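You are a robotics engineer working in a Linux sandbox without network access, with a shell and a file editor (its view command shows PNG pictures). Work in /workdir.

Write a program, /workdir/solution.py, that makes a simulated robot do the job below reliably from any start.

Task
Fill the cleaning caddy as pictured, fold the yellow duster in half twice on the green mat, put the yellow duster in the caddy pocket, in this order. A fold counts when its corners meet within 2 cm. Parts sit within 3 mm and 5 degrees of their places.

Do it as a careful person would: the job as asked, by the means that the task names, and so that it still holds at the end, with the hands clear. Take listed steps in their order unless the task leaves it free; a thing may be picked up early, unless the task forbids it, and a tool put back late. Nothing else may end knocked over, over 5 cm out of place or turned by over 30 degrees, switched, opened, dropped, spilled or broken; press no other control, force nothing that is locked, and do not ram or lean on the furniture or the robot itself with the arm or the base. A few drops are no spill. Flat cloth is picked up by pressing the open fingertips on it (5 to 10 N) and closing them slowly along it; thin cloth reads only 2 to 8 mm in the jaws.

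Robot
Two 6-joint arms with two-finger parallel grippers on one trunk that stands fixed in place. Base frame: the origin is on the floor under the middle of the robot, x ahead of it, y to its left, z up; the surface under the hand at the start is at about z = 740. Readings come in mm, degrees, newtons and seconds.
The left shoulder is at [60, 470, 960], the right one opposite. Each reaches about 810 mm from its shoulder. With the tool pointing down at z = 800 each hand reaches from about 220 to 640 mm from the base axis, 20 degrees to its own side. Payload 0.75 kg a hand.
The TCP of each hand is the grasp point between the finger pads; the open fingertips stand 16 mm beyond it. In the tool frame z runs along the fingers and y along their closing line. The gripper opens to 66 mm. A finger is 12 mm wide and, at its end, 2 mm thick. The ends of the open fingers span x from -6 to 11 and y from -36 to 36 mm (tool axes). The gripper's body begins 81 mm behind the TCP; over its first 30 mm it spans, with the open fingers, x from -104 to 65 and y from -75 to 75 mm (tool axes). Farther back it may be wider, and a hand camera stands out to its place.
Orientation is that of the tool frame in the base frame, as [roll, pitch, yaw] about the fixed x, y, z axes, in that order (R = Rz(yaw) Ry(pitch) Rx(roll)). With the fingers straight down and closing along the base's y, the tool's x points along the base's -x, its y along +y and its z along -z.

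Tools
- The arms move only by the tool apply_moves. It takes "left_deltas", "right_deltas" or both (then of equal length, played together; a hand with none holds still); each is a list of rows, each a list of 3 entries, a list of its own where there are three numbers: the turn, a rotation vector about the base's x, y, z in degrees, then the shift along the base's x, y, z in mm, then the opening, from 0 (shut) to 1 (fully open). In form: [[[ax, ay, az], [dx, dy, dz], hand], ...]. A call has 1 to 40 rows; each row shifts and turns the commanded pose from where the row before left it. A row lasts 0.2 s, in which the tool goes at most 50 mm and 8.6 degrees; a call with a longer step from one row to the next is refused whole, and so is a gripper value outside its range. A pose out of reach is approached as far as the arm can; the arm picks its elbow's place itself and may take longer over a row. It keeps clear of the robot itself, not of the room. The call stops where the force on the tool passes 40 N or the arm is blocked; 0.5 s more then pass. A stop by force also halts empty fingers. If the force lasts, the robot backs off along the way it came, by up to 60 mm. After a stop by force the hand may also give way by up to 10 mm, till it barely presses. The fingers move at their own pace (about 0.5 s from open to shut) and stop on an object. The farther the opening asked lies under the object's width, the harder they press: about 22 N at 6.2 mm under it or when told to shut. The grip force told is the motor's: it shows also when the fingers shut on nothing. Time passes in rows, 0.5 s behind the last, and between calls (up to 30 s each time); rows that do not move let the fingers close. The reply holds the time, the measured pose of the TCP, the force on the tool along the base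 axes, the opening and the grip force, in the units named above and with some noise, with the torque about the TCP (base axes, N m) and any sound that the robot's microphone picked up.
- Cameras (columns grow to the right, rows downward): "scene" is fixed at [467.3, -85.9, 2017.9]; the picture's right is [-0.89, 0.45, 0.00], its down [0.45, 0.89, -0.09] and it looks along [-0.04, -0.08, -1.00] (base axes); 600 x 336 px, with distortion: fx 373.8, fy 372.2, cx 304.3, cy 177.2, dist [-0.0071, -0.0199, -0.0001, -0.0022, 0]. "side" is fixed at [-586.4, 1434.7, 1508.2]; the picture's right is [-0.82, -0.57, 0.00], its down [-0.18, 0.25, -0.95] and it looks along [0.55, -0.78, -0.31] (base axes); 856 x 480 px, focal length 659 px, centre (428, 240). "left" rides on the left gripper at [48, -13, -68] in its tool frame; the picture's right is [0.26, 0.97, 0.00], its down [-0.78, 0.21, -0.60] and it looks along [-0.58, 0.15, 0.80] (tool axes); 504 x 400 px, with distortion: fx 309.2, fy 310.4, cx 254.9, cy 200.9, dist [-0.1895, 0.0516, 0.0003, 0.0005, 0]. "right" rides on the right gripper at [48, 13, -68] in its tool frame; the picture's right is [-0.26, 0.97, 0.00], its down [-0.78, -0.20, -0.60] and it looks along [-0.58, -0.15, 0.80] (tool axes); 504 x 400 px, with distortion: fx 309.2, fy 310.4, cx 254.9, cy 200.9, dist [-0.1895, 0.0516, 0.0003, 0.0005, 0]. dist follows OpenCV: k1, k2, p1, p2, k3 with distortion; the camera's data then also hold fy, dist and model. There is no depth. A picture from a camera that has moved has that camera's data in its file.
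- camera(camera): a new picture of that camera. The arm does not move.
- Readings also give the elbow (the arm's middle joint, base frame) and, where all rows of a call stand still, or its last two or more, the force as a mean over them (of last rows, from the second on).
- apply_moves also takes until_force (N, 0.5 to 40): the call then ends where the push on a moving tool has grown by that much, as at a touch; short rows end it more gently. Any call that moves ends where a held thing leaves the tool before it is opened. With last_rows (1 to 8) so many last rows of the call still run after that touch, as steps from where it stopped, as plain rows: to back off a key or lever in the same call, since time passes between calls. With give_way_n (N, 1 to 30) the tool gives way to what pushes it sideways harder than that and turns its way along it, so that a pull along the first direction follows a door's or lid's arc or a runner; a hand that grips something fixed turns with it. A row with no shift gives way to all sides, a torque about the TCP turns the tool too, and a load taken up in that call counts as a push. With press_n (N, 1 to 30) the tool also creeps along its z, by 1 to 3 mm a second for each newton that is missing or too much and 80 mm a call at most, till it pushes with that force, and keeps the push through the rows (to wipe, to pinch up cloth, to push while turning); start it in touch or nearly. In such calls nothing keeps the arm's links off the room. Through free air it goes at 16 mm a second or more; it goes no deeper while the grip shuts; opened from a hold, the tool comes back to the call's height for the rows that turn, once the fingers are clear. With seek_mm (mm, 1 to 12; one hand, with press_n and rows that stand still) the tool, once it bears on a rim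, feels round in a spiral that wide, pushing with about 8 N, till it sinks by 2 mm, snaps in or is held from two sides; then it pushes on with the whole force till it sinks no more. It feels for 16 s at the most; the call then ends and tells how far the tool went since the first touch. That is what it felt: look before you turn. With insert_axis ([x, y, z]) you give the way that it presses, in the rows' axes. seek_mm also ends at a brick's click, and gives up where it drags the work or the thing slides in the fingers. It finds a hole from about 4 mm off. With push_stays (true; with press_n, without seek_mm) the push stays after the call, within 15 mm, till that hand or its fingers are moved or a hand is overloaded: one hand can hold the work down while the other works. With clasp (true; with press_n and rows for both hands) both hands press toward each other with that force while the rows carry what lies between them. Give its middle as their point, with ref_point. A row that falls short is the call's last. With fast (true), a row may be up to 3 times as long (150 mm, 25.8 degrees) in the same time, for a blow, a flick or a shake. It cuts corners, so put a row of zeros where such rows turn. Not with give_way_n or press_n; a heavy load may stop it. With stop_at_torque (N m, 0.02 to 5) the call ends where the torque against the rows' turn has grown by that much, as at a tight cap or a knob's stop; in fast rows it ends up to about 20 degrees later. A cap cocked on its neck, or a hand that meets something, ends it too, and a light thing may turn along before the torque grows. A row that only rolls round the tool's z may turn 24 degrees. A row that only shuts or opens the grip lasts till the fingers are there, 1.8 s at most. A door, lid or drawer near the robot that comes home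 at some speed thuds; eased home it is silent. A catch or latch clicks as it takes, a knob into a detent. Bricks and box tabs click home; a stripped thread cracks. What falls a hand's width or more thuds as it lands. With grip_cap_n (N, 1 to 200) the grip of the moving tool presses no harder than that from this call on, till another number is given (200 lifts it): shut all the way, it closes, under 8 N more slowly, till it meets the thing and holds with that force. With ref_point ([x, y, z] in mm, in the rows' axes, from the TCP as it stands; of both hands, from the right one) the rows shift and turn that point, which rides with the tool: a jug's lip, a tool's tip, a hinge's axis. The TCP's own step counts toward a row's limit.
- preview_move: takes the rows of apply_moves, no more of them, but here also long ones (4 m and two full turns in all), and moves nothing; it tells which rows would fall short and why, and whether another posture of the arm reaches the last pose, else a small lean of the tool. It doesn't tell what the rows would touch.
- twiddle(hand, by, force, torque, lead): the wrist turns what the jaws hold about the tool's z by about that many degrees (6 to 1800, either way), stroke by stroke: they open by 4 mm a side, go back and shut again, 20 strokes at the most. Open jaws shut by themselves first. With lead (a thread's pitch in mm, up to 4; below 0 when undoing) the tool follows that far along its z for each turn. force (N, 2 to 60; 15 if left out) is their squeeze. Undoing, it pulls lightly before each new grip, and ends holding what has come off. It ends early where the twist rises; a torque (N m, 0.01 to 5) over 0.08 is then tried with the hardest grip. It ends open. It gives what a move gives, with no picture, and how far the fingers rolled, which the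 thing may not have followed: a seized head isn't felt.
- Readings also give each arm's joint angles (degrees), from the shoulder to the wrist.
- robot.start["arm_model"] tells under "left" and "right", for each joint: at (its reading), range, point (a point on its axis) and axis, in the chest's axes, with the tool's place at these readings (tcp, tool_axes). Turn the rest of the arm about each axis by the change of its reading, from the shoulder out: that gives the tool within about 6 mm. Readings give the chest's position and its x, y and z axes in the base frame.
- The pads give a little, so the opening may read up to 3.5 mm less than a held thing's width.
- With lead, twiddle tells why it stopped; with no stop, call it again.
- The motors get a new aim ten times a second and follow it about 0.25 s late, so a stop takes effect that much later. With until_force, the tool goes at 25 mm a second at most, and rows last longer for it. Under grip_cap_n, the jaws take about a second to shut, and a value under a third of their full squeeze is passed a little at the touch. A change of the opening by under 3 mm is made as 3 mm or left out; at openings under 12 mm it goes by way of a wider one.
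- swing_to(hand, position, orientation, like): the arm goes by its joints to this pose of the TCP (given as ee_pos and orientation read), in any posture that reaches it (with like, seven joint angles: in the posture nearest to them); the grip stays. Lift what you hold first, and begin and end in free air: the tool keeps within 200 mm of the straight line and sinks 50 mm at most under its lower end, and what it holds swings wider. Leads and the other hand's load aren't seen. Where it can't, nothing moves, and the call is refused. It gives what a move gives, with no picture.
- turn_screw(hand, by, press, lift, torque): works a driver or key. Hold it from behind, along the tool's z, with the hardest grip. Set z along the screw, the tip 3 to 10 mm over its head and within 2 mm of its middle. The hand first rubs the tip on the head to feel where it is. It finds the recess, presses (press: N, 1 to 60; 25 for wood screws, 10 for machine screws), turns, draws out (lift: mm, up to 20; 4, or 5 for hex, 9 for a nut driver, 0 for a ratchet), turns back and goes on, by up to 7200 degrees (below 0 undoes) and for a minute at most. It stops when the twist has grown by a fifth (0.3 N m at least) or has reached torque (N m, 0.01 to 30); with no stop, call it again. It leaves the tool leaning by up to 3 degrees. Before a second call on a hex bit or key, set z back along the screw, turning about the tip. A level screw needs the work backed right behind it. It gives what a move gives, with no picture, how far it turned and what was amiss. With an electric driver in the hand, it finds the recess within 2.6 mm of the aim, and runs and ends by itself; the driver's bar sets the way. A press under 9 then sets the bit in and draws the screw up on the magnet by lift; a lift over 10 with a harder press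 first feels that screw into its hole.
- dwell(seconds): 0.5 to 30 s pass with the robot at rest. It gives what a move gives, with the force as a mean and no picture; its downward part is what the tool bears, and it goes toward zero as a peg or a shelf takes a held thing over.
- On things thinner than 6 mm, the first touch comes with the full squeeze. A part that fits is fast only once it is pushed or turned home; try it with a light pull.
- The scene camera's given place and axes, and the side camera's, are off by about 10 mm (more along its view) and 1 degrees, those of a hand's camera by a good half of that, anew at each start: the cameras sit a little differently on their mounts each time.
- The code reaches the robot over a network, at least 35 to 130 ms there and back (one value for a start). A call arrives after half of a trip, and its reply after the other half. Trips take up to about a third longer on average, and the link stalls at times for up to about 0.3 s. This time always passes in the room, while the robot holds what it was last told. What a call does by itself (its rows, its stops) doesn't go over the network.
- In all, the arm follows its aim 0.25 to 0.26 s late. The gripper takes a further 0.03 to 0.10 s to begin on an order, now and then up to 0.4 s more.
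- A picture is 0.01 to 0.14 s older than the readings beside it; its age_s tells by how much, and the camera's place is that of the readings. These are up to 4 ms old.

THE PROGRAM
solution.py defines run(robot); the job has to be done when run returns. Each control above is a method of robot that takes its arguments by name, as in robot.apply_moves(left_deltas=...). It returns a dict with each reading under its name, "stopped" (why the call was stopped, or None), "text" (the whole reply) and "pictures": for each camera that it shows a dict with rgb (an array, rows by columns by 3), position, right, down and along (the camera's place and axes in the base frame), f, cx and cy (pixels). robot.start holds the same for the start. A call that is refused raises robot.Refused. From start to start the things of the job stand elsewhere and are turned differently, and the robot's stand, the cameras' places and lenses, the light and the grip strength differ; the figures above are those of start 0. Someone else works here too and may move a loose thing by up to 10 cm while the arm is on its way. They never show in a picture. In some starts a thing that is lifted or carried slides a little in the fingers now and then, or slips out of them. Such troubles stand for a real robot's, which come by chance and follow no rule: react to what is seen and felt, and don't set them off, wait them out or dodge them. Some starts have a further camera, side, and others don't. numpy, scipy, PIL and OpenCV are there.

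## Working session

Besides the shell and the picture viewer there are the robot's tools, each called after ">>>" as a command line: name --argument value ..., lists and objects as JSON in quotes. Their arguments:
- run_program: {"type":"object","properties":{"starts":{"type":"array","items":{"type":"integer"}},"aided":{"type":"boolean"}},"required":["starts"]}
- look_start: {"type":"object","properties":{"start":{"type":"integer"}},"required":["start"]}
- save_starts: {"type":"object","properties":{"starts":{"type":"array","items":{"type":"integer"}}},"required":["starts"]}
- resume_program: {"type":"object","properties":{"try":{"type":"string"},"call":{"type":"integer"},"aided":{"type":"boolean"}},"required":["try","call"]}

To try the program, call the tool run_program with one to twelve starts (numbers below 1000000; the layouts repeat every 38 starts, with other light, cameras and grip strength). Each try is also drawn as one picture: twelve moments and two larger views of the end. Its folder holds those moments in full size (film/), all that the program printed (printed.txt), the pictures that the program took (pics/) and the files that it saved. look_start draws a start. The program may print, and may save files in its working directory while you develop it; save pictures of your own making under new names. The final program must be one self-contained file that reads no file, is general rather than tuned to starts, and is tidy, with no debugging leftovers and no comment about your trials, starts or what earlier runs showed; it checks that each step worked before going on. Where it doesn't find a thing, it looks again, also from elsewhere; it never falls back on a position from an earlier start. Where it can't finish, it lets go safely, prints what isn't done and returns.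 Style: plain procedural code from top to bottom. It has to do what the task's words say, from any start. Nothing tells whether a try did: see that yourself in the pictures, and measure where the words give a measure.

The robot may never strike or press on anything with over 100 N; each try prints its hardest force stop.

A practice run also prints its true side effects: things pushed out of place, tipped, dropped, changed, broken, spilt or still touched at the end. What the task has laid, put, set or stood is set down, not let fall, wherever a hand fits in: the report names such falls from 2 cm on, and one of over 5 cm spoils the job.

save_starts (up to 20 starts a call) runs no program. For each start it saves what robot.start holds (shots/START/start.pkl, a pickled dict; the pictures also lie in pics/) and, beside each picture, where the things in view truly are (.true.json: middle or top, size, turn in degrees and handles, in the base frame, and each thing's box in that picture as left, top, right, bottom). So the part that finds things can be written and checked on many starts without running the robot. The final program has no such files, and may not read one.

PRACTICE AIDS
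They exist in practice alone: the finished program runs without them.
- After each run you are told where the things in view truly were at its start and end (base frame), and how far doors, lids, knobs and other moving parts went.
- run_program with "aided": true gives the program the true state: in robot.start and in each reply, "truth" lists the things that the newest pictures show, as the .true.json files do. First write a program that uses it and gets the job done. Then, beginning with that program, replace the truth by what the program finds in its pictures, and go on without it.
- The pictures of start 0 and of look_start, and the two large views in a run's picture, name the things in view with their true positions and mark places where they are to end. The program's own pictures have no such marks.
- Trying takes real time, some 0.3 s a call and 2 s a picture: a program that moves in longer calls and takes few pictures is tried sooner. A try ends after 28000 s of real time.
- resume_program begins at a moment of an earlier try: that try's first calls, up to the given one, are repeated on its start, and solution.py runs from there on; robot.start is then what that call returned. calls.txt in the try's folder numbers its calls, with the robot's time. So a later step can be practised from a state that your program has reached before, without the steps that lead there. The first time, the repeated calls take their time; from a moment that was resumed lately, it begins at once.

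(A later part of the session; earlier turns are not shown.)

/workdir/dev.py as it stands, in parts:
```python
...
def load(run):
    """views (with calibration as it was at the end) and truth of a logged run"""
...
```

```bash
cd /workdir && ls src && cat build.sh && cat src/p9_cloth.py
```

```text
old_p7.txt
p1_base.py
p2_calib.py
p3_room.py
p4_parts.py
p5_caddy.py
p6_plan.py
p7_find.py
p8_handle.py
p9_cloth.py
x_log.py
#!/bin/bash
# build.sh eN.py : experiment build;  build.sh : final build
cd /workdir
if [ -n "$1" ]; then cat src/p*.py src/x_log.py "$@" > solution.py; else cat src/p*.py | grep -v '# DEV$' > solution.py; fi
python3 -m py_compile solution.py && wc -l solution.py


# ---------------------------------------------------------------- handling the duster

JOINT_GIVE = np.array([.45, .28, .2, .2, .1, .2])  # degrees for each N m
DUSTER_HALF = 141.
# For folding: the opening and the force (N) with which the fingertips come down on the duster.
PINCH_GAP, PINCH_PRESS = 41., 6.5
# For carrying: the same, how far in from its edge the folded duster is held, and how far it then hangs down.
EDGE_GAP, EDGE_PRESS, BITE, HANGING = 60., 5., 52., 102.
# For laying it in the pocket: how far beyond the pocket's middle and over its floor the fingertips pass, and their lean.
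LAYING = [(-73, 162, 0), (-73, 120, 0), (-66, 88, 10), (-34, 78, 15), (4, 45, 20), (12, 37, 25), (22, 30, 25)]


def cloth_in_view(bot):
    """A level grid of points over the table, and at which of them the scene camera sees the duster's yellow."""
    grid, view = ground((150, -750), (900, 400), 1., MAT_TOP + 3), look(bot, 'scene')
    rgb = sample(view['rgb'], project(view, grid))
    red, blue = ratios(rgb)
    yellow = (red > .97) & (red < 1.65) & (blue < .47) & (rgb[..., 0] > 60)
    yellow &= rgb[..., 0] - rgb[..., 2] > .42 * np.percentile(np.r_[rgb[yellow, 0], 0], 70)
    mask = cv2.morphologyEx(np.uint8(yellow), cv2.MORPH_OPEN, np.ones((3, 3)))
    return grid, cv2.morphologyEx(mask, cv2.MORPH_CLOSE, np.ones((15, 15)))


def corners_of(outline):
    """The near left, near right, far right and far left corners of an outline."""
    angle = wrap(cv2.minAreaRect(np.float32(outline[:, :2]))[2], 90)
    reaches = [outline @ rot_z(angle + diagonal)[:, 0] for diagonal in (135, 225, 315, 45)]
    return np.array([outline[reach > reach.max() - 1.5].mean(0) for reach in reaches])


def see_duster(bot):
    """Note the duster's outline, corners and size, and the directions away from the robot and to the left along its edges."""
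    park(bot, HANDS, obstacles(bot))
    grid, mask = cloth_in_view(bot)
    contour = max(cv2.findContours(mask, cv2.RETR_EXTERNAL, cv2.CHAIN_APPROX_NONE)[0], key=cv2.contourArea, default=[])
    if len(contour) < 200:
        raise Trouble('the duster cannot be found')
    outline = grid[contour[:, 0, 1], contour[:, 0, 0]]
    corners = corners_of(outline)
    left = unit(corners[0] - corners[1] + corners[3] - corners[2])
    bot['duster'] = {'mask': mask, 'outline': outline, 'corners': corners, 'left': left, 'away': np.cross(left, UP),
                     'sides': norm(corners - np.roll(corners, 1, 0)), 'area': cv2.contourArea(contour)}
    say('seen', bot['duster']['sides'].round().astype(int), '%.3f' % (bot['duster']['area'] / 282 ** 2))  # DEV
    return bot['duster']


def fingertip(R):
    """The middle between the fingertips' lowest points, in the tool frame."""
    return np.multiply.outer(2.5 + 6 * np.clip(-4 * R[..., 2, 0], -1, 1), [1, 0, 0]) + [0, 0, 16]


def pose_at(station):
    """The tool's pose at a station: the fingertips' point, the heading along which they close, the lean that way, tilt and roll."""
    towards, lean, tilt, roll = station.T[3:]
    R = rot_z(towards) @ rot_y(lean) @ tool_frame(-90, tilt, roll)
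    return station[..., :3] - np.einsum('...ij,...j', R, fingertip(R)), R


def courses(hand, ways, upright):
    """Costs and stations, cheapest first, of taking a hand through these (point, heading, lean, leeway).

    Each course has one roll and one tilt. So many first stations stay upright, by choice with the camera on the outer side."""
    holds = np.array([(tilt, roll) for roll in (0, 180) for tilt in range(-54, 55, 3)])
    total, stations, rolls = np.abs(holds[:, 0]) / 10 + upright * holds[:, 1] / 180, [], []
    for k, (point, towards, lean, leeway) in enumerate(ways):
        changes = np.arange(-leeway, leeway + 1, 5)
        options = np.array([[(*point, towards, lean + change, tilt * (k >= upright), roll) for change in changes]
                            for tilt, roll in holds])
        q = inverse(hand, *pose_at(options.reshape(-1, 7))).reshape(len(holds), -1, 6)
        room = np.minimum(q - JOINT_LOW, JOINT_HIGH - q).min(-1)
        costs = np.abs(changes) / 15 + 20 / np.maximum(room, 1) + (q[..., 5] / 120) ** 2 + (q[..., 3] / 70) ** 2
        costs[room < 3] = np.inf
        best = np.arange(len(holds)), costs.argmin(1)
        total += costs[best] / len(ways)
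        stations.append(options[best])
        rolls.append(q[best][:, 5])
    total[np.abs(np.diff(rolls, axis=0)).max(0) > 150] = np.inf
    return [(total[i], np.array(stations)[:, i]) for i in np.argsort(total) if total[i] < np.inf]


def room_between(left, right):
    """How far apart the two hands stay at their stations."""
    left, right = ([p + np.concatenate([finger_points(40), BODY[hand]]) @ R.T for p, R in zip(*pose_at(stations))]
                   for hand, stations in zip(HANDS, (left, right)))
    return min(cKDTree(a).query(b)[0].min() for a, b in zip(left, right))


def plan_stations(bot, ways, gap, upright=0):
    """The cost of taking one or both hands along their ways, clear of things and of each other, and the stations for it."""
    solids, options = obstacles(bot), {hand: courses(hand, ways[hand], upright) for hand in ways}

    @cache
    def tightness(hand, i):
        poses = enumerate(zip(*pose_at(options[hand][i][1])))
        free = min(clearance(hand, p + 12 * UP, R, 15 if k else gap, solids) for k, (p, R) in poses)
        return 10 / free if free > 3 else np.inf

    best = (np.inf, None)
    for choice in sorted(product(*(range(len(found)) for found in options.values())),
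                         key=lambda choice: sum(options[hand][i][0] for hand, i in zip(ways, choice))):
        total = sum(options[hand][i][0] for hand, i in zip(ways, choice))
        if total >= best[0]:
            break
        plan = {hand: options[hand][i][1] for hand, i in zip(ways, choice)}
        total += sum(tightness(hand, i) for hand, i in zip(ways, choice))
        if len(plan) == 2 and total < best[0]:
            room = room_between(plan['left'], plan['right'])
            total += max(0, 60 - room) / 15 if room > 25 else np.inf
        if total < best[0]:
            best = (total, plan)
    return best


def guide(bot, plan, part=slice(None), pace=8.):
    """Guide one or both hands, in step, along a rounded line through a part of their stations; after a stop, go on once."""
    stations = np.stack([plan[hand][part] for hand in plan], 1)
    for _ in range(3):
        cuts = np.stack([.75 * stations[:-1] + .25 * stations[1:], .25 * stations[:-1] + .75 * stations[1:]], 1)
        stations = np.concatenate([stations[:1], *cuts, stations[-1:]])
    lengths = np.r_[0, np.cumsum(norm(np.diff(stations[..., :4], axis=0)).max(1))]
    along = np.r_[steps(int(lengths[-1] / pace) + 1), 1, 1] * lengths[-1]
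    paths = {hand: inverse(hand, *pose_at(np.array([np.interp(along, lengths, column) for column in stations[:, i].T]).T))
             for i, hand in enumerate(plan)}
    try:
        follow(bot, paths)
    except Trouble as trouble:
        say('lead stopped', trouble)  # DEV
        if min(bot[hand]['gap'] for hand in plan) < 1:
            raise
        reached = np.argmin(sum(norm(paths[hand] - joints(bot, hand)) for hand in plan))
        follow(bot, {hand: paths[hand][reached:] for hand in plan})


def pressing_aim(bot, hand, p, R, force):
    """The command with which a hand at this pose bears straight down with a force."""
    q = reading_for(hand, p, R, bot[hand]['errors'])
    heights = [compose(forward(hand, q + step), (fingertip(R), R))[0][2] for step in np.vstack([np.eye(6), np.zeros(6)]) / 100]
    torques = force * np.degrees(heights[6] - np.array(heights[:6])) / 10
    leads = friction_leads(q)
    return q + np.where(np.arange(6) == 1, leads[1], leads.mean(0)) + JOINT_GIVE * torques


def poise(bot, plan, gap):
    """Bring the open fingertips just over their first stations, and check that the duster has stayed in its place."""
    tools = {hand: pose_at(plan[hand][0]) for hand in plan}
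    for hand, (p, R) in tools.items():
        travel(bot, hand, raised(hand, p, R, p[2] + 40), obstacles(bot), gap=gap)
    follow(bot, {hand: line(hand, pose(bot, hand), (p + 5 * UP, R), 8) for hand, (p, R) in tools.items()})
    stray = np.sum(cloth_in_view(bot)[1] > cv2.dilate(bot['duster']['mask'], np.ones((13, 13))))
    say('stray', stray)  # DEV
    if stray > 500:
        raise Trouble('the duster is not where it was')


def pinch(bot, plan, gap, press, drift=0):
    """Press the fingertips on the cloth at their first stations and close them by steps, while these change by a drift."""
    for hand in plan:
        p, R = pose_at(plan[hand][0])
        settle(bot, hand, p + 5 * UP, R, 1.5)
    openings = np.r_[[gap] * 5, np.linspace(gap, 14, 8), [0] * 4]
    forces = press * np.r_[0, .3, .6, [1] * (len(openings) - 5), .4, 0]
    for _ in range(4):
        aims = {hand: [pressing_aim(bot, hand, *pose_at(plan[hand][0] + drift * (1 - opening / gap)), force)
                       for opening, force in zip(openings, forces)] for hand in plan}
        try:
            play(bot, aims, {hand: openings / FULL_OPENING for hand in plan})
            break
        except Trouble as trouble:
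            say('pinch stopped', trouble)  # DEV
            if 'left the tool' not in str(trouble):
                raise
        openings = np.minimum(openings, min(bot[hand]['gap'] for hand in plan))
    say('gaps', *[bot[h]['gap'] for h in plan])  # DEV
    for hand in plan:
        plan[hand][0] += drift


def check_pinch(bot, hand, layers):
    """A pleat of each layer adds to the opening."""
    if not .2 + 1.1 * layers < bot[hand]['gap'] < 12:
        raise Trouble(f'the {hand} hand has not got hold of the duster')


def draping(end, towards, leans):
    """The ways of a hand that trails hanging cloth along a heading and lays it down, till it is over a point."""
    return [(end - rot_z(towards)[:, 0] * back + up * UP, towards, leans[0] + (leans[1] - leans[0]) * share, leeway)
            for back, up, share, leeway in ((196, 150, 0, 15), (176, 120, 0, 15), (112, 104, .2, 20),
                                            (52, 60, .8, 30), (12, 14, 1, 30), (0, 11, 1, 30))]


def release(bot, hands, away):
    follow(bot, {hand: [joints(bot, hand)] * 2 for hand in hands}, {hand: [.25, .4] for hand in hands})
    poses = {hand: pose(bot, hand) for hand in hands}
    follow(bot, {hand: line(hand, (p, R), raised(hand, p + 15 * away, R, p[2] + 70), 8) for hand, (p, R) in poses.items()})


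def edge_point(outline, near, inward, inset):
    """The point so far inside an outline, on the line through a point near its edge."""
    beside = outline[np.abs((outline - near) @ np.cross(UP, inward)) < 6]
    return near + inward * (np.min((beside - near) @ inward) + inset)


def plan_halving(bot, points, across, crease, towards, slack, leans):
    """Stations for lifting the duster at two points till it hangs doubled, and laying it down with its crease at a place."""
    middle = (points['left'] + points['right']) / 2
    reins = {hand: at_height(p - middle, 0) - slack / 2 * unit(p - middle) for hand, p in points.items()}
    lifted = middle + 145 * UP
    for shift, swing in ((0, 0), (-20, 0), (20, 15), (-20, -15)):
        laying = draping(crease + [shift, 0, 0], towards + swing, leans)
        turning = [(lifted + (laying[0][0] - lifted) * share, across + (towards + swing - across) * share, 0, 30)
                   for share in (0, .25, .5, .75)]
        ways = {hand: [(p, across, 0, 0)] + [(point + rot_z(ahead - across) @ reins[hand], ahead, *leaning)
                                             for point, ahead, *leaning in turning + laying] for hand, p in points.items()}
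        plan = plan_stations(bot, ways, PINCH_GAP)[1]
        if plan:
            say('plan room %.0f' % (room_between(plan['left'], plan['right'])), *[plan[h][-1, 5:] for h in HANDS], *[plan[h][:, 4].astype(int) for h in HANDS])  # DEV
            return plan
    raise DeadEnd('the duster lies out of the reach of both hands')


def halve(bot, plan, layers):
    pinch(bot, plan, PINCH_GAP, PINCH_PRESS)
    for hand in HANDS:
        check_pinch(bot, hand, layers[hand])
    guide(bot, plan, slice(6), 9)
    guide(bot, plan, slice(5, None), 7)
    release(bot, HANDS, rot_z(plan['left'][-1, 3])[:, 0])


def fold_once(bot, duster):
    """Fold the duster so that its far half, whose edge bulges, lies underneath and shows as a lip."""
    middle, (x, y, _) = at_height(duster['corners'].mean(0), CLOTH_TOP), bot['mat']
    points = {hand: middle - SENSE[hand] * duster['left'] * (DUSTER_HALF - 9) for hand in HANDS}
    crease = np.array([max(430, x - 40), max(-106, np.clip(-80, y - 45, y + 29)), MAT_TOP])
    plan = plan_halving(bot, points, heading(duster['away']), crease, -5, 4, (45, 25))
    poise(bot, plan, PINCH_GAP)
    halve(bot, plan, {'left': 1, 'right': 1})
    say('R1', fold_report(bot))  # DEV


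def fold_again(bot, duster):
    """Fold the doubled duster: one hand pinches both layers at the lip, the other one the top layer near the crease."""
    away, (x, y, _) = duster['away'], bot['mat']
    lip = at_height(edge_point(duster['outline'], duster['corners'][:2].mean(0), away, 12), MAT_TOP + 2)
    points = {'left': lip, 'right': at_height(edge_point(duster['outline'], lip, -away, 30), MAT_TOP + 4)}
    crease = np.array([max(410, x - 25), np.clip(-100, y - 65, y + 110), MAT_TOP])
    plan = plan_halving(bot, points, heading(duster['left']), crease, 20, 0, (50, 25))
    poise(bot, plan, PINCH_GAP)
    # The top layer's edge shows as a dark line; the fingertips have to come down just short of it.
    view, strip = look(bot, 'left'), ground((-6, -12), (11, 13), .5, 0)
    green = sample(view['rgb'][..., 1], project(view, lip + strip @ rot_z(heading(away)).T))
    short = strip[green.mean(1).argmin(), 0, 0] - 3
    say('edge', short)  # DEV
    plan['left'][:, :3] -= short * rot_z(plan['left'][:, 3])[..., 1]
    halve(bot, plan, {'left': 2, 'right': 1})


def over_parts(bot, point):
    """A point, raised till the folded duster that hangs from it is clear of the parts."""
    tops = [p + R[:, 2] * height_of(PARTS[name]) for name, (p, R) in bot['parts'].items()]
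    return at_height(point, max([point[2]] + [top[2] + HANGING + 25 - norm((top - point)[:2]) for top in tops]))


def plan_pocketing(bot, held, outward):
    """Stations for pinching the folded duster's open edge, carrying it hanging and laying it along a side of the pocket."""
    pocket, across, best = bot['caddy'][0] + bot['caddy'][1] @ POCKET, heading(outward), (np.inf, None)
    lifted = held - outward * 60 + (HANGING + 35) * UP
    # With the first lean the inner finger rests on the duster, and the outer one on the mat beside it.
    lifting = [(held + outward * EDGE_GAP / 2, across, 4.2, 0), (held - outward * 25 + 70 * UP, across, 15, 0),
               (lifted, across, 0, 30)]
    for askew in (0, -8, 8):
        for quarter in (0, 90, 180, 270):
            swing = wrap(heading(bot['caddy'][1][:, 0]) + quarter + askew - across)
            laying = [(pocket + rot_z(swing) @ outward * ahead + up * UP, across + swing, lean, 35) for ahead, up, lean in
                      LAYING]
            carrying = [(over_parts(bot, lifted + (laying[0][0] - lifted) * share), across + swing * share, 0, 35)
                        for share in (.2, .4, .6, .8)]
            cost, plan = plan_stations(bot, {'right': lifting + carrying + laying}, EDGE_GAP, 2)
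            best = min(best, (cost + abs(swing) / 90, plan), key=lambda option: option[0])
        if best[1]:
            say('plan3 %.1f' % best[0], best[1]['right'][-1, 3:].round())  # DEV
            return best[1]
    raise DeadEnd('the pocket is out of reach')


def drop_edge(bot, outward):
    """Open the right hand so that its outer finger leaves the duster's edge room to sink down."""
    p, R = pose(bot, 'right')
    follow(bot, {'right': [inverse('right', p + outward * aside, R) for aside in (8, 12, 12)]}, {'right': [.9]})
    move(bot, 'right', *raised('right', p + outward * 12, R, p[2] + 70), 8)


def put_in_pocket(bot, duster):
    """Carry the folded duster by all four layers at the middle of its left edge, where the lowest one stands out."""
    outward = duster['left']
    held = at_height(edge_point(duster['outline'], duster['corners'][[0, 3]].mean(0), -outward, BITE), MAT_TOP + 3)
    plan = plan_pocketing(bot, held, outward)
    poise(bot, plan, EDGE_GAP)
    pinch(bot, plan, EDGE_GAP, EDGE_PRESS, np.r_[-outward * EDGE_GAP / 2, 0, 7, 0, 0])
    check_pinch(bot, 'right', 2)
    guide(bot, plan, slice(2))
    view, beneath = look(bot, 'right'), ground((4, -40), (25, -17), 2., 0) @ rot_z(heading(outward)).T
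    if plan['right'][0, 6]:
        beneath = 42 * outward - beneath
    bare = is_mat(sample(view['rgb'], project(view, at_height(held, MAT_TOP) + beneath))).mean()
    say('under %.2f' % bare, (true_corners(bot)[:, 2] - 742).round() if TRUTH else '', bot['right']['gap'])  # DEV
    if bare < .15:
        guide(bot, {'right': plan['right'][1::-1] + np.r_[6 * UP - 10 * outward, 0, 0, 0, 0]})
        drop_edge(bot, outward)
        raise Trouble("the duster's lowest layer was not caught")
    guide(bot, plan, slice(1, 8), 10)
    look(bot, 'right')  # DEV
    say('hang', (true_corners(bot)[:, 2] - tip_of(bot, 'right')[2]).round() if TRUTH else '', bot['right']['gap'])  # DEV
    guide(bot, plan, slice(7, None), 7)
    say('pre', corner_report(bot))  # DEV
    drop_edge(bot, rot_z(plan['right'][-1, 3])[:, 0])
    say('R3', corner_report(bot))  # DEV


def overhang(bot, points):
    """How far the outermost of these points lies beyond the pocket's walls; below 0 if all are inside."""
    p, R = bot['caddy']
    return np.abs((points - p) @ R - POCKET)[..., :2].max() - POCKET_HALF


def free_hands(bot):
    """After a mishap: let go of the duster, and lift the hands."""
    low = [hand for hand in HANDS if norm(pose(bot, hand)[0] - parking_pose(hand)[0]) > 50]
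    if low:
        release(bot, low, np.zeros(3))


def advance_duster(bot):
    """Fold the duster or put it away, going by how large it looks; tells if it lies folded in the pocket."""
    duster = see_duster(bot)
    layers = 4 * DUSTER_HALF ** 2 / duster['area']
    say('R', corner_report(bot), 'overhang %.0f' % overhang(bot, duster['outline']))  # DEV
    if overhang(bot, duster['outline'].mean(0)) < 0:
        if layers < 2.7 or overhang(bot, duster['outline']) > 10:
            raise DeadEnd('the duster does not lie neatly in the pocket')
        return True
    TAG[0] = 'yellow duster %d' % (1 if layers < 1.4 else 2 if layers < 2.7 else 3)  # DEV
    (fold_once if layers < 1.4 else fold_again if layers < 2.7 else put_in_pocket)(bot, duster)
    return False


# ---------------------------------------------------------------- the job

def finish(bot):
    """Leave both hands empty and parked."""
    empty_hands(bot)
    park(bot, HANDS, obstacles(bot) + unexplored(bot))
    return True


def run(robot):
    bot = wake(robot)
    BOT.append(bot)  # DEV
    if not persist(lambda: get_bearings(bot), lambda: None, 3):
        print('Not done: the caddy is not filled, and the duster is neither folded nor put away.')
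        return
    fill_caddy(bot)
    missing = [name for name in PARTS if name not in bot['filled']]
    if missing:
        print(f'Not done: the caddy lacks the {", the ".join(missing)}; the duster is neither folded nor put away.')
    elif persist(lambda: advance_duster(bot), lambda: free_hands(bot), 10):
        print('Done: the caddy is filled, and the duster lies folded in its pocket.')
    else:
        print('Not done: the duster does not lie folded in the pocket.')
    persist(lambda: finish(bot), lambda: None, 3)
```

```bash
cd /workdir && cat e47.py e49.py t_m.sh && cat t_land.py | head -60
```

```text
def experiment(bot):
    LIMIT[0] = 400
    quick_bearings(bot)
    persist(lambda: advance_duster(bot), lambda: free_hands(bot), 3)


def experiment(bot):
    LIMIT[0] = 400
    k = STARTS.index(START) % 2
    LAYING[4:] = [[(4, 45, 20), (15, 31, 25), (24, 20, 25)], [(4, 45, 20), (17, 27, 15), (25, 12, 12)]][k]
    quick_bearings(bot)
    say('cfg', k)
    persist(lambda: advance_duster(bot), lambda: free_hands(bot), 4)


STARTS = [154, 168, 170, 9, 1026, 1028, 1032, 1057, 1013, 1020, 1030, 1029]
#!/bin/bash
for d in runs/${1}_*; do echo -n "${d##*start} "; grep -h 'cfg\|stage\|max\|under\|hang\|TROUBLE' $d/say.txt | sed 's/^\[[^]]*\] //;s/ overhang.*//' | grep -v '^R pairs' | tr -s ' ' | awk '!/^R \[/ || !n++' | tr '\n' ';' | cut -c1-420; echo; done | grep -v '^$' | sort -k3,3
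import pickle,glob,sys,numpy as np
for run in sys.argv[1:]:
  for d in sorted(glob.glob(f'runs/{run}_*')):
    try: L=pickle.load(open(d+'/log.pkl','rb'))
    except Exception as e: continue
    if 'R3' not in open(d+'/say.txt').read(): continue
    tr=[e['reply'].get('truth') for e in L if isinstance(e.get('reply'),dict) and e['reply'].get('truth')]
    if not tr: continue
    du=[t for T in tr for t in T if 'duster' in t['name']][-1]
    ca=[t for T in tr for t in T if 'pocket' in t['name']][-1]
    a=np.radians((ca['yaw']+45)%90-45); R=np.array([[np.cos(a),-np.sin(a)],[np.sin(a),np.cos(a)]])
    C=(np.array(du['corners'])[:,:2]-ca['top'][:2])@R
    print(d[5:],'centre',((np.array(du['centre'][:2])-ca['top'][:2])@R).round(),'lo',C.min(0).round(),'hi',C.max(0).round(),'top',du['top_z'],'open',du['lies_open'])
```

```bash
cd /workdir && ./t_m.sh 064; grep -n "def corner_report" -A22 src/x_log.py; for d in runs/064_*; do echo ${d##*start}; grep -h "^\[.*\] \(R \|pre\|R3\)" $d/say.txt | tail -3 | cut -c1-260; done
```

```text
162 cfg 0;R [ 8 11 3] [-5 1 -3] z749 max 12;under 1.00 [70. 92. 88. 87.] 7.6;hang [-1. 19. 14. 9.] 7.4;R3 [10 14 9] [-11 -6 -5] z751 max 16;
168 cfg 0;R [ 9 14 7] [-7 -4 -6] z749 max 15;under 0.89 [71. 91. 89. 87.] 6.4;hang [-23. -8. -11. -10.] 6.2;R3 [15 20 18] [-14 -9 -8] z749 max 22;TROUBLE the duster does not lie neatly in the pocket;
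170 cfg 0;R [ 8 12 5] [-6 -6 -8] z749 max 14;under 0.00 [ 1. 100. 101. 88.] 8.2;hang [-128. 26. 16. -8.] 3.9;R3 [11 13 12] [74 80 79] z753 max 81;
2 cfg 0;R [ 6 12 6] [-7 -3 -8] z749 max 13;under 1.00 [ 85. 110. 94. 82.] 4.4;hang [18. 33. 20. 17.] 4.2;R3 [ 6 12 8] [11 14 14] z753 max 18;
22 cfg 0;R [ 8 12 5] [-4 -1 -3] z749 max 12;under 1.00 [68. 88. 75. 75.] 8.3;hang [-4. 20. 8. 5.] 8.2;R3 [12 16 10] [-13 -7 -8] z751 max 18;
9 cfg 0;R [ 7 12 5] [-7 -7 -5] z749 max 14;under 1.00 [70. 78. 74. 74.] 6.7;hang [-4. 6. 2. 1.] 6.7;R3 [11 16 9] [-12 -8 -3] z752 max 18;
1 cfg 1;R [ 7 13 5] [-5 -3 -5] z749 max 13;under 0.96 [73. 85. 86. 81.] 7.6;hang [ 1. 18. 17. 12.] 7.3;R3 [11 17 9] [11 13 14] z750 max 21;
154 cfg 1;R [ 8 13 7] [-5 2 -1] z749 max 13;under 1.00 [73. 82. 77. 77.] 6.2;hang [ 1. 15. 9. 6.] 6.2;R3 [16 21 17] [-8 -2 -1] z758 max 22;
155 cfg 1;R [3 9 2] [2 3 1] z749 max 9;under 1.00 [72. 84. 83. 80.] 8.6;hang [ 1. 16. 16. 11.] 7.3;R3 [4 8 5] [-5 -4 -4] z753 max 9;
175 cfg 1;R [ 6 11 4] [-4 0 -4] z749 max 11;under 1.00 [72. 77. 71. 73.] 6.3;hang [-1. 4. -1. 0.] 6.3;R3 [1 7 0] [ 7 8 11] z756 max 14;
19 cfg 1;R [4 9 2] [-4 -3 -1] z749 max 10;under 1.00 [70. 90. 88. 84.] 7.0;hang [ 2. 21. 17. 15.] 7.0;R3 [ 9 12 9] [-12 -9 -7] z751 max 16;
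7 cfg 1;R [4 9 4] [-1 -2 -4] z750 max 10;under 1.00 [ 75. 105. 101. 85.] 5.1;hang [ 5. 32. 26. 12.] 5.1;R3 [15 19 14] [ 6 7 10] z760 max 20;
142:def corner_report(bot):
143-    if 'yellow duster' not in TRUTH or 'green mat' not in TRUTH:
144-        return ''
145-    T = true_corners(bot)
146-    out = unit(at_height(T.mean(0) - cal_point(bot, TRUTH['yellow duster']['centre']), 0))
147-    D = (T[[3, 2, 1]] - T[0]) @ rot_z(heading(out) + 45)
148-    worst = max(norm(a - b) for a in T for b in T)
149-    pairs = 'pairs %.0f %.0f' % (norm(T[0] - T[3]), norm(T[1] - T[2]))
150-    return pairs if worst > 200 else '%s %s z%.0f max %.0f' % (D[:, 0].round().astype(int), -D[:, 1].round().astype(int), T[:, 2].max(), worst)
151-
152-
153-def fold_report(bot):
154-    if not TRUTH:
155-        return ''
156-    T = true_corners(bot)
157-    F = rot_z(heading(T[0] - T[1]) - 90)
158-    return '%s %s' % (((T[3] - T[0]) @ F)[:2].round().astype(int), ((T[2] - T[1]) @ F)[:2].round().astype(int))
1
[34 127s] R [ 7 13  5] [-5 -3 -5] z749 max 13 overhang 293
[47 164s] R3 [11 17  9] [11 13 14] z750 max 21
[49 168s] R [11 17  9] [11 13 14] z750 max 21 overhang 8
154
[36 126s] R [ 8 13  7] [-5  2 -1] z749 max 13 overhang 274
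[48 162s] R3 [16 21 17] [-8 -2 -1] z758 max 22
[50 166s] R [16 21 17] [-8 -2 -1] z758 max 22 overhang 2
155
[35 129s] R [3 9 2] [2 3 1] z749 max 9 overhang 324
[48 167s] R3 [4 8 5] [-5 -4 -4] z753 max 9
[50 171s] R [4 8 5] [-5 -4 -4] z753 max 9 overhang 0
162
[34 127s] R [ 8 11  3] [-5  1 -3] z749 max 12 overhang 220
[47 164s] R3 [10 14  9] [-11  -6  -5] z751 max 16
[49 167s] R [10 14  9] [-11  -6  -5] z751 max 16 overhang -12
168
[35 124s] R [ 9 14  7] [-7 -4 -6] z749 max 15 overhang 369
[50 167s] R3 [15 20 18] [-14  -9  -8] z749 max 22
[52 172s] R [15 20 18] [-14  -9  -8] z749 max 22 overhang 19
170
[35 126s] R [ 8 12  5] [-6 -6 -8] z749 max 14 overhang 202
[46 160s] R3 [11 13 12] [74 80 79] z753 max 81
[48 164s] R [11 13 12] [74 80 79] z753 max 81 overhang 5
175
[36 134s] R [ 6 11  4] [-4  0 -4] z749 max 11 overhang 264
[49 170s] R3 [1 7 0] [ 7  8 11] z756 max 14
[51 173s] R [1 7 0] [ 7  8 11] z756 max 14 overhang -4
19
[35 129s] R [4 9 2] [-4 -3 -1] z749 max 10 overhang 401
[47 168s] R3 [ 9 12  9] [-12  -9  -7] z751 max 16
[49 171s] R [ 9 12  9] [-12  -9  -7] z751 max 16 overhang -1
2
[35 128s] R [ 6 12  6] [-7 -3 -8] z749 max 13 overhang 272
[47 164s] R3 [ 6 12  8] [11 14 14] z753 max 18
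[49 168s] R [ 6 12  8] [11 14 14] z753 max 18 overhang -7
22
[39 133s] R [ 8 12  5] [-4 -1 -3] z749 max 12 overhang 275
[51 171s] R3 [12 16 10] [-13  -7  -8] z751 max 18
[53 174s] R [12 16 10] [-13  -7  -8] z751 max 18 overhang -5
7
[35 124s] R [4 9 4] [-1 -2 -4] z750 max 10 overhang 270
[47 160s] R3 [15 19 14] [ 6  7 10] z760 max 20
[49 163s] R [15 19 14] [ 6  7 10] z760 max 20 overhang 3
9
[35 124s] R [ 7 12  5] [-7 -7 -5] z749 max 14 overhang 322
[48 162s] R3 [11 16  9] [-12  -8  -3] z752 max 18
[50 166s] R [11 16  9] [-12  -8  -3] z752 max 18 overhang -12
```

```bash
cd /workdir && python3 t_land.py 064 069 070 2>&1 | cut -c1-170; d=$(ls -d runs/064_* | head -1); grep -n "laying = \[(pocket" -B3 -A4 "$d/solution.py"; tail -22 "$d/solution.py"; ./t_m.sh 070
```

```text
064_start1 centre [19.  3.] lo [-54. -68.] hi [87. 71.] top 769.0 open 0.27
064_start154 centre [17.  2.] lo [-60. -65.] hi [86. 71.] top 771.0 open 0.27
064_start155 centre [22.  0.] lo [-53. -74.] hi [90. 70.] top 770.0 open 0.27
064_start162 centre [5. 2.] lo [-66. -73.] hi [72. 75.] top 772.0 open 0.26
064_start168 centre [19.  2.] lo [-66. -87.] hi [92. 87.] top 774.0 open 0.27
064_start170 centre [ 13. -15.] lo [-61. -81.] hi [65. 59.] top 802.0 open 0.24
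064_start175 centre [16.  2.] lo [-57. -61.] hi [81. 71.] top 772.0 open 0.26
064_start19 centre [18. -3.] lo [-54. -76.] hi [84. 66.] top 772.0 open 0.27
064_start2 centre [ 3. -2.] lo [-79. -73.] hi [79. 73.] top 773.0 open 0.26
064_start22 centre [10. -0.] lo [-64. -79.] hi [81. 77.] top 772.0 open 0.26
064_start7 centre [14. -6.] lo [-71. -80.] hi [88. 70.] top 773.0 open 0.26
064_start9 centre [4. 4.] lo [-74. -70.] hi [73. 75.] top 773.0 open 0.27
069_start1013 centre [-0. -7.] lo [-76. -75.] hi [65. 65.] top 770.0 open 0.26
069_start1020 centre [ 6. -0.] lo [-70. -70.] hi [67. 69.] top 775.0 open 0.26
069_start1026 centre [-1.  1.] lo [-86. -83.] hi [86. 92.] top 770.0 open 0.27
069_start1028 centre [4. 6.] lo [-69. -70.] hi [72. 77.] top 771.0 open 0.28
069_start1029 centre [  8. -28.] lo [-68. -88.] hi [78. 54.] top 784.0 open 0.29
069_start1030 centre [ 1. -6.] lo [-86. -84.] hi [78. 69.] top 771.0 open 0.28
069_start1032 centre [5. 2.] lo [-66. -74.] hi [71. 74.] top 769.0 open 0.28
069_start1057 centre [5. 4.] lo [-76. -67.] hi [78. 82.] top 772.0 open 0.27
069_start154 centre [ 4. -2.] lo [-84. -80.] hi [86. 79.] top 770.0 open 0.27
069_start168 centre [ 8. -4.] lo [-70. -77.] hi [90. 83.] top 774.0 open 0.27
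069_start170 centre [2. 5.] lo [-77. -64.] hi [70. 77.] top 772.0 open 0.28
069_start9 centre [7. 3.] lo [-75. -71.] hi [81. 77.] top 773.0 open 0.27
070_start1013 centre [ 2. -2.] lo [-84. -76.] hi [77. 76.] top 777.0 open 0.25
070_start1020 centre [ 3. -2.] lo [-73. -67.] hi [69. 67.] top 772.0 open 0.27
070_start1026 centre [ 1. -1.] lo [-86. -78.] hi [72. 80.] top 777.0 open 0.26
070_start1028 centre [4. 1.] lo [-72. -70.] hi [77. 66.] top 773.0 open 0.26
070_start1029 centre [ 1. -2.] lo [-83. -73.] hi [67. 74.] top 787.0 open 0.27
070_start1030 centre [ 2. -4.] lo [-85. -77.] hi [71. 74.] top 774.0 open 0.26
070_start1032 centre [ 2. -4.] lo [-81. -76.] hi [72. 73.] top 773.0 open 0.27
070_start1057 centre [ 4. -0.] lo [-74. -68.] hi [68. 70.] top 774.0 open 0.26
070_start154 centre [-1. -6.] lo [-86. -81.] hi [75. 74.] top 780.0 open 0.25
070_start168 centre [13. -2.] lo [-58. -77.] hi [83. 67.] top 772.0 open 0.26
070_start170 centre [-0. -2.] lo [-83. -76.] hi [80. 72.] top 773.0 open 0.26
070_start9 centre [ 0. -3.] lo [-83. -76.] hi [73. 69.] top 774.0 open 0.26
1975-    for askew in (0, -8, 8):
1976-        for quarter in (0, 90, 180, 270):
1977-            swing = wrap(heading(bot['caddy'][1][:, 0]) + quarter + askew - across)
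1978:            laying = [(pocket + rot_z(swing) @ outward * ahead + up * UP, across + swing, lean, 35) for ahead, up, lean in
1979-                      ((-73, 162, 0), (-73, 120, 0), (-66, 88, 10), (-34, 78, 15), (4, 45, 20), (12, 37, 25), (22, 30, 25))]
1980-            carrying = [(over_parts(bot, lifted + (laying[0][0] - lifted) * share), across + swing * share, 0, 35)
1981-                        for share in (.2, .4, .6, .8)]
1982-            cost, plan = plan_stations(bot, {'right': lifting + carrying + laying}, EDGE_GAP, 2)
    pairs = 'pairs %.0f %.0f' % (norm(T[0] - T[3]), norm(T[1] - T[2]))
    return pairs if worst > 200 else '%s %s z%.0f max %.0f' % (D[:, 0].round().astype(int), -D[:, 1].round().astype(int), T[:, 2].max(), worst)


def fold_report(bot):
    if not TRUTH:
        return ''
    T = true_corners(bot)
    F = rot_z(heading(T[0] - T[1]) - 90)
    return '%s %s' % (((T[3] - T[0]) @ F)[:2].round().astype(int), ((T[2] - T[1]) @ F)[:2].round().astype(int))


def experiment(bot):
    LIMIT[0] = 400
    k = STARTS.index(START) % 2
    CFG.update(left=1, lat=(0, 15)[k], check=0)
    quick_bearings(bot)
    say('cfg', k)
    persist(lambda: advance_duster(bot), lambda: free_hands(bot), 4)


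STARTS = [168, 155, 162, 154, 170, 175, 2, 1, 9, 19, 22, 7]
1013 cfg 0;R [ 8 12 5] [-4 -3 -5] z749 max 13;under 1.00 [ 74. 104. 97. 82.] 4.2;hang [ 9. 26. 30. 19.] 4.2;pre [-8 3 18] [ 9 5 -20] z786 max 42;R3 [ 6 11 13] [18 18 14] z758 max 22;
1026 cfg 0;R [ 6 11 4] [-11 -5 -6] z753 max 14;under 1.00 [ 85. 111. 107. 98.] 4.3;hang [13. 30. 40. 26.] 4.3;pre [ 0 14 -13] [ 0 -14 -55] z812 max 73;R3 [14 21 15] [4 8 8] z758 max 23;
1030 cfg 0;R [ 7 11 3] [-5 -1 -3] z749 max 11;under 0.93 [ 79. 103. 111. 93.] 4.8;hang [12. 24. 30. 27.] 4.8;pre [-11 5 10] [15 11 -9] z786 max 36;R3 [-1 4 4] [23 27 16] z751 max 28;
1032 cfg 0;R [5 9 1] [-6 3 3] z749 max 10;under 1.00 [74. 98. 90. 85.] 3.9;hang [12. 30. 23. 17.] 3.9;pre [ 6 19 14] [-8 2 3] z784 max 23;R3 [ 2 12 8] [ 7 12 13] z755 max 17;
154 cfg 0;R [ 7 11 5] [-6 -2 -6] z749 max 12;under 1.00 [ 91. 114. 121. 94.] 4.4;hang [20. 32. 36. 26.] 4.4;pre [ 3 0 -16] [ 9 -10 -51] z812 max 69;R3 [14 18 17] [-2 1 -1] z761 max 21;
170 cfg 0;R [ 7 12 4] [-6 2 -2] z749 max 13;under 1.00 [ 79. 116. 92. 93.] 4.3;hang [11. 44. 20. 24.] 4.2;pre [ 3 11 15] [ 8 4 -1] z798 max 40;R3 [16 21 16] [-8 -5 -4] z756 max 21;
1020 cfg 1;R [ 8 12 6] [-7 -3 -7] z750 max 13;under 1.00 [72. 89. 88. 83.] 6.6;hang [ 2. 21. 19. 16.] 6.6;pre [21 29 21] [-7 -7 -3] z774 max 32;R3 [15 18 14] [-8 -4 -1] z761 max 20;
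1028 cfg 1;R [ 8 12 7] [-9 -5 -8] z750 max 13;under 1.00 [69. 91. 90. 84.] 6.6;hang [-0. 26. 25. 18.] 6.6;pre [4 7 3] [5 8 7] z780 max 26;R3 [3 7 3] [ 5 10 14] z756 max 17;
1029 cfg 1;R [ 9 12 6] [-3 2 -2] z749 max 13;under 1.00 [ 75. 108. 105. 89.] 4.7;hang [ 4. 25. 27. 18.] 4.6;pre [ 1 1 16] [ 5 -11 -29] z800 max 41;R3 [17 19 18] [-4 2 -8] z756 max 21;
1057 cfg 1;R [ 7 11 3] [-5 1 -2] z749 max 12;under 1.00 [ 84. 120. 91. 91.] 5.1;hang [12. 46. 20. 19.] 4.9;pre [ 0 8 -2] [ 5 8 -4] z802 max 36;R3 [10 15 8] [-7 -2 -4] z766 max 21;
168 cfg 1;R [ 9 12 7] [-5 -1 -6] z749 max 12;under 0.93 [ 79. 112. 109. 88.] 4.2;hang [-11. 18. 19. -3.] 4.2;pre [ 1 9 26] [ 10 0 -30] z783 max 50;R3 [13 18 21] [1 5 4] z760 max 24;
9 cfg 1;R [ 8 13 5] [-4 -1 -3] z749 max 13;under 1.00 [ 78. 103. 96. 88.] 4.5;hang [ 5. 31. 17. 14.] 4.2;pre [-5 8 7] [ 13 1 -37] z789 max 55;R3 [ 2 8 12] [13 16 -2] z766 max 26;
```

```bash
cd /workdir && cat > t_c.py <<'E'
import pickle,glob,sys,numpy as np
for d in sorted(glob.glob(f'runs/{sys.argv[1]}_*'))[:3]:
    L=pickle.load(open(d+'/log.pkl','rb'))
    tr=[e['reply'].get('truth') for e in L if isinstance(e.get('reply'),dict) and e['reply'].get('truth')]
    du=[t for T in tr for t in T if 'duster' in t['name']]
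    print(d)
    last=None
    for t in du:
        C=np.array(t['corners']).round().astype(int)
        if C[:,2].max()<770 and (last is None or abs(C-last).max()>3):
            print(np.round(t['centre']),C.tolist()); last=C
E
python3 t_c.py 070; grep -h plan3 runs/064_*/say.txt runs/070_*/say.txt | cut -c1-80; cat e48.py; grep -n "def true_corners" -A6 src/x_log.py; grep -l "duster\['left'\] \*" src_bak*/p9_cloth.py; grep -h "lip = at_height" src_bak*/p9_cloth.py runs/0[3-6]*/solution.py | sort | uniq -c
```

```text
runs/070_start1013
[448. -10. 743.] [[298, 131, 743], [306, -150, 744], [590, -146, 743], [581, 135, 743]]
[448. -10. 744.] [[316, 132, 743], [324, -149, 744], [574, -147, 743], [563, 135, 743]]
[368. -25. 746.] [[286, -157, 743], [417, -173, 766], [442, 105, 763], [317, 126, 745]]
[369. -25. 745.] [[286, -157, 743], [424, -174, 753], [445, 105, 755], [317, 126, 745]]
[369. -26. 744.] [[286, -157, 743], [427, -174, 745], [455, 103, 749], [317, 126, 745]]
[368. -25. 745.] [[287, -142, 743], [428, -156, 749], [446, 91, 756], [311, 108, 745]]
[384. -80. 748.] [[294, -40, 746], [340, -173, 758], [462, -114, 757], [420, 10, 763]]
[381. -80. 747.] [[293, -37, 746], [335, -173, 744], [456, -120, 759], [425, 10, 758]]
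[381. -80. 747.] [[293, -37, 746], [335, -173, 746], [461, -121, 755], [425, 11, 754]]
[381. -85. 749.] [[327, -40, 754], [321, -164, 758], [455, -125, 760], [422, -8, 751]]
[ 386. -358.  756.] [[304, -419, 762], [442, -428, 762], [458, -304, 754], [334, -283, 747]]
runs/070_start1020
[456. -16. 743.] [[287, 103, 743], [336, -174, 744], [616, -130, 743], [567, 146, 743]]
[457. -16. 744.] [[306, 107, 743], [353, -171, 744], [600, -133, 743], [550, 144, 743]]
[370. -75. 746.] [[288, -207, 743], [419, -222, 765], [440, 55, 751], [318, 75, 745]]
[371. -76. 744.] [[288, -207, 743], [426, -223, 752], [453, 51, 759], [318, 75, 745]]
[371. -76. 744.] [[288, -207, 743], [429, -224, 746], [457, 52, 747], [318, 75, 745]]
[369. -76. 745.] [[286, -192, 743], [427, -210, 748], [451, 39, 753], [314, 58, 745]]
[ 384. -131.  748.] [[294, -89, 745], [340, -223, 752], [464, -167, 756], [417, -43, 765]]
[ 382. -132.  747.] [[294, -87, 745], [335, -223, 744], [459, -172, 759], [425, -42, 759]]
[ 382. -131.  747.] [[294, -87, 745], [335, -223, 746], [462, -173, 757], [426, -40, 754]]
[ 385. -141.  750.] [[310, -104, 764], [332, -221, 760], [463, -178, 761], [425, -63, 756]]
runs/070_start1026
[ 414. -217.  743.] [[252, -90, 743], [285, -369, 744], [567, -340, 743], [534, -61, 743]]
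[ 414. -217.  743.] [[269, -87, 743], [302, -367, 744], [551, -342, 743], [516, -63, 743]]
[358. -86. 746.] [[243, -189, 743], [364, -241, 766], [456, 23, 752], [350, 74, 741]]
[358. -86. 745.] [[243, -189, 743], [371, -244, 753], [464, 18, 749], [348, 73, 741]]
[359. -86. 744.] [[243, -189, 743], [374, -245, 747], [470, 16, 757], [348, 73, 741]]
[358. -86. 745.] [[248, -176, 743], [378, -231, 750], [458, 8, 762], [338, 58, 741]]
[ 357. -131.  749.] [[269, -91, 753], [315, -223, 755], [439, -167, 755], [394, -42, 762]]
[ 357. -131.  749.] [[268, -90, 753], [313, -223, 751], [438, -170, 756], [399, -40, 753]]
[ 358. -138.  751.] [[304, -99, 759], [300, -216, 764], [434, -177, 758], [397, -60, 752]]
[ 424. -528.  755.] [[335, -575, 766], [468, -607, 763], [497, -474, 747], [379, -445, 753]]
[34 127s] plan3 1.5 [91. 25.  0.  0.]
[36 126s] plan3 1.4 [97. 25.  0.  0.]
[35 129s] plan3 1.3 [103.  25.   0.   0.]
[34 127s] plan3 1.6 [83. 25.  0.  0.]
[35 124s] plan3 4.7 [93. 25. 24.  0.]
[35 126s] plan3 1.4 [97. 25.  0.  0.]
[36 134s] plan3 1.4 [92. 25.  0.  0.]
[35 129s] plan3 1.3 [98. 25.  0.  0.]
[35 128s] plan3 1.4 [97. 25.  0.  0.]
[39 133s] plan3 1.3 [103.  25.   0.   0.]
[35 124s] plan3 1.4 [96. 25.  0.  0.]
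[35 124s] plan3 1.8 [100.  25.   0.   0.]
[31 120s] plan3 1.4 [94. 25.  0.  0.]
[31 117s] plan3 1.3 [111.  12.   0.   0.]
[31 128s] plan3 1.5 [88. 25.  0.  0.]
[34 121s] plan3 1.4 [97. 12.  0.  0.]
[34 123s] plan3 1.3 [103.  12.   0.   0.]
[38 128s] plan3 1.3 [100.  25.   0.   0.]
[34 124s] plan3 1.3 [100.  25.   0.   0.]
[30 119s] plan3 1.5 [96. 12.  0.  0.]
[34 128s] plan3 1.4 [97. 25.  0.  0.]
[31 122s] plan3 4.7 [93. 12. 24.  0.]
[31 120s] plan3 1.4 [97. 25.  0.  0.]
[36 119s] plan3 1.8 [100.  12.   0.   0.]


def experiment(bot):
    LIMIT[0] = 400
    k = STARTS.index(START) % 2
    LAYING[2:] = [[(-66, 88, 5), (-34, 78, 0), (2, 48, -10), (11, 40, -15), (20, 34, -20)],
                  [(-66, 88, 10), (-34, 78, 15), (-8, 60, 20), (4, 53, 25), (13, 48, 25)]][k]
    quick_bearings(bot)
    say('cfg', k)
    persist(lambda: advance_duster(bot), lambda: free_hands(bot), 4)


STARTS = [168, 154, 9, 170, 1028, 1026, 1057, 1032, 1020, 1013, 1029, 1030]
93:def true_corners(bot):
94-    return np.array([cal_point(bot, c) for c in TRUTH['yellow duster']['own_corners']])
95-
96-
97-def quick_bearings(bot):
98-    """calibration (cached by start number); parts and caddy from the truth"""
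99-    import glob
src_bak_065/p9_cloth.py
src_bak_067/p9_cloth.py
src_bak_068/p9_cloth.py
src_bak_ctx10/p9_cloth.py
src_bak_ctx11/p9_cloth.py
src_bak_ctx12/p9_cloth.py
src_bak_ctx13/p9_cloth.py
src_bak_ctx14/p9_cloth.py
src_bak_ctx7/p9_cloth.py
src_bak_ctx8/p9_cloth.py
src_bak_ctx9/p9_cloth.py
     12     lip = at_height(edge_point(duster['outline'], duster['corners'][:2].mean(0) - CFG['bias'] * duster['left'], away, 12), MAT_TOP + 2)
    199     lip = at_height(edge_point(duster['outline'], duster['corners'][:2].mean(0), away, 12), MAT_TOP + 2)
```

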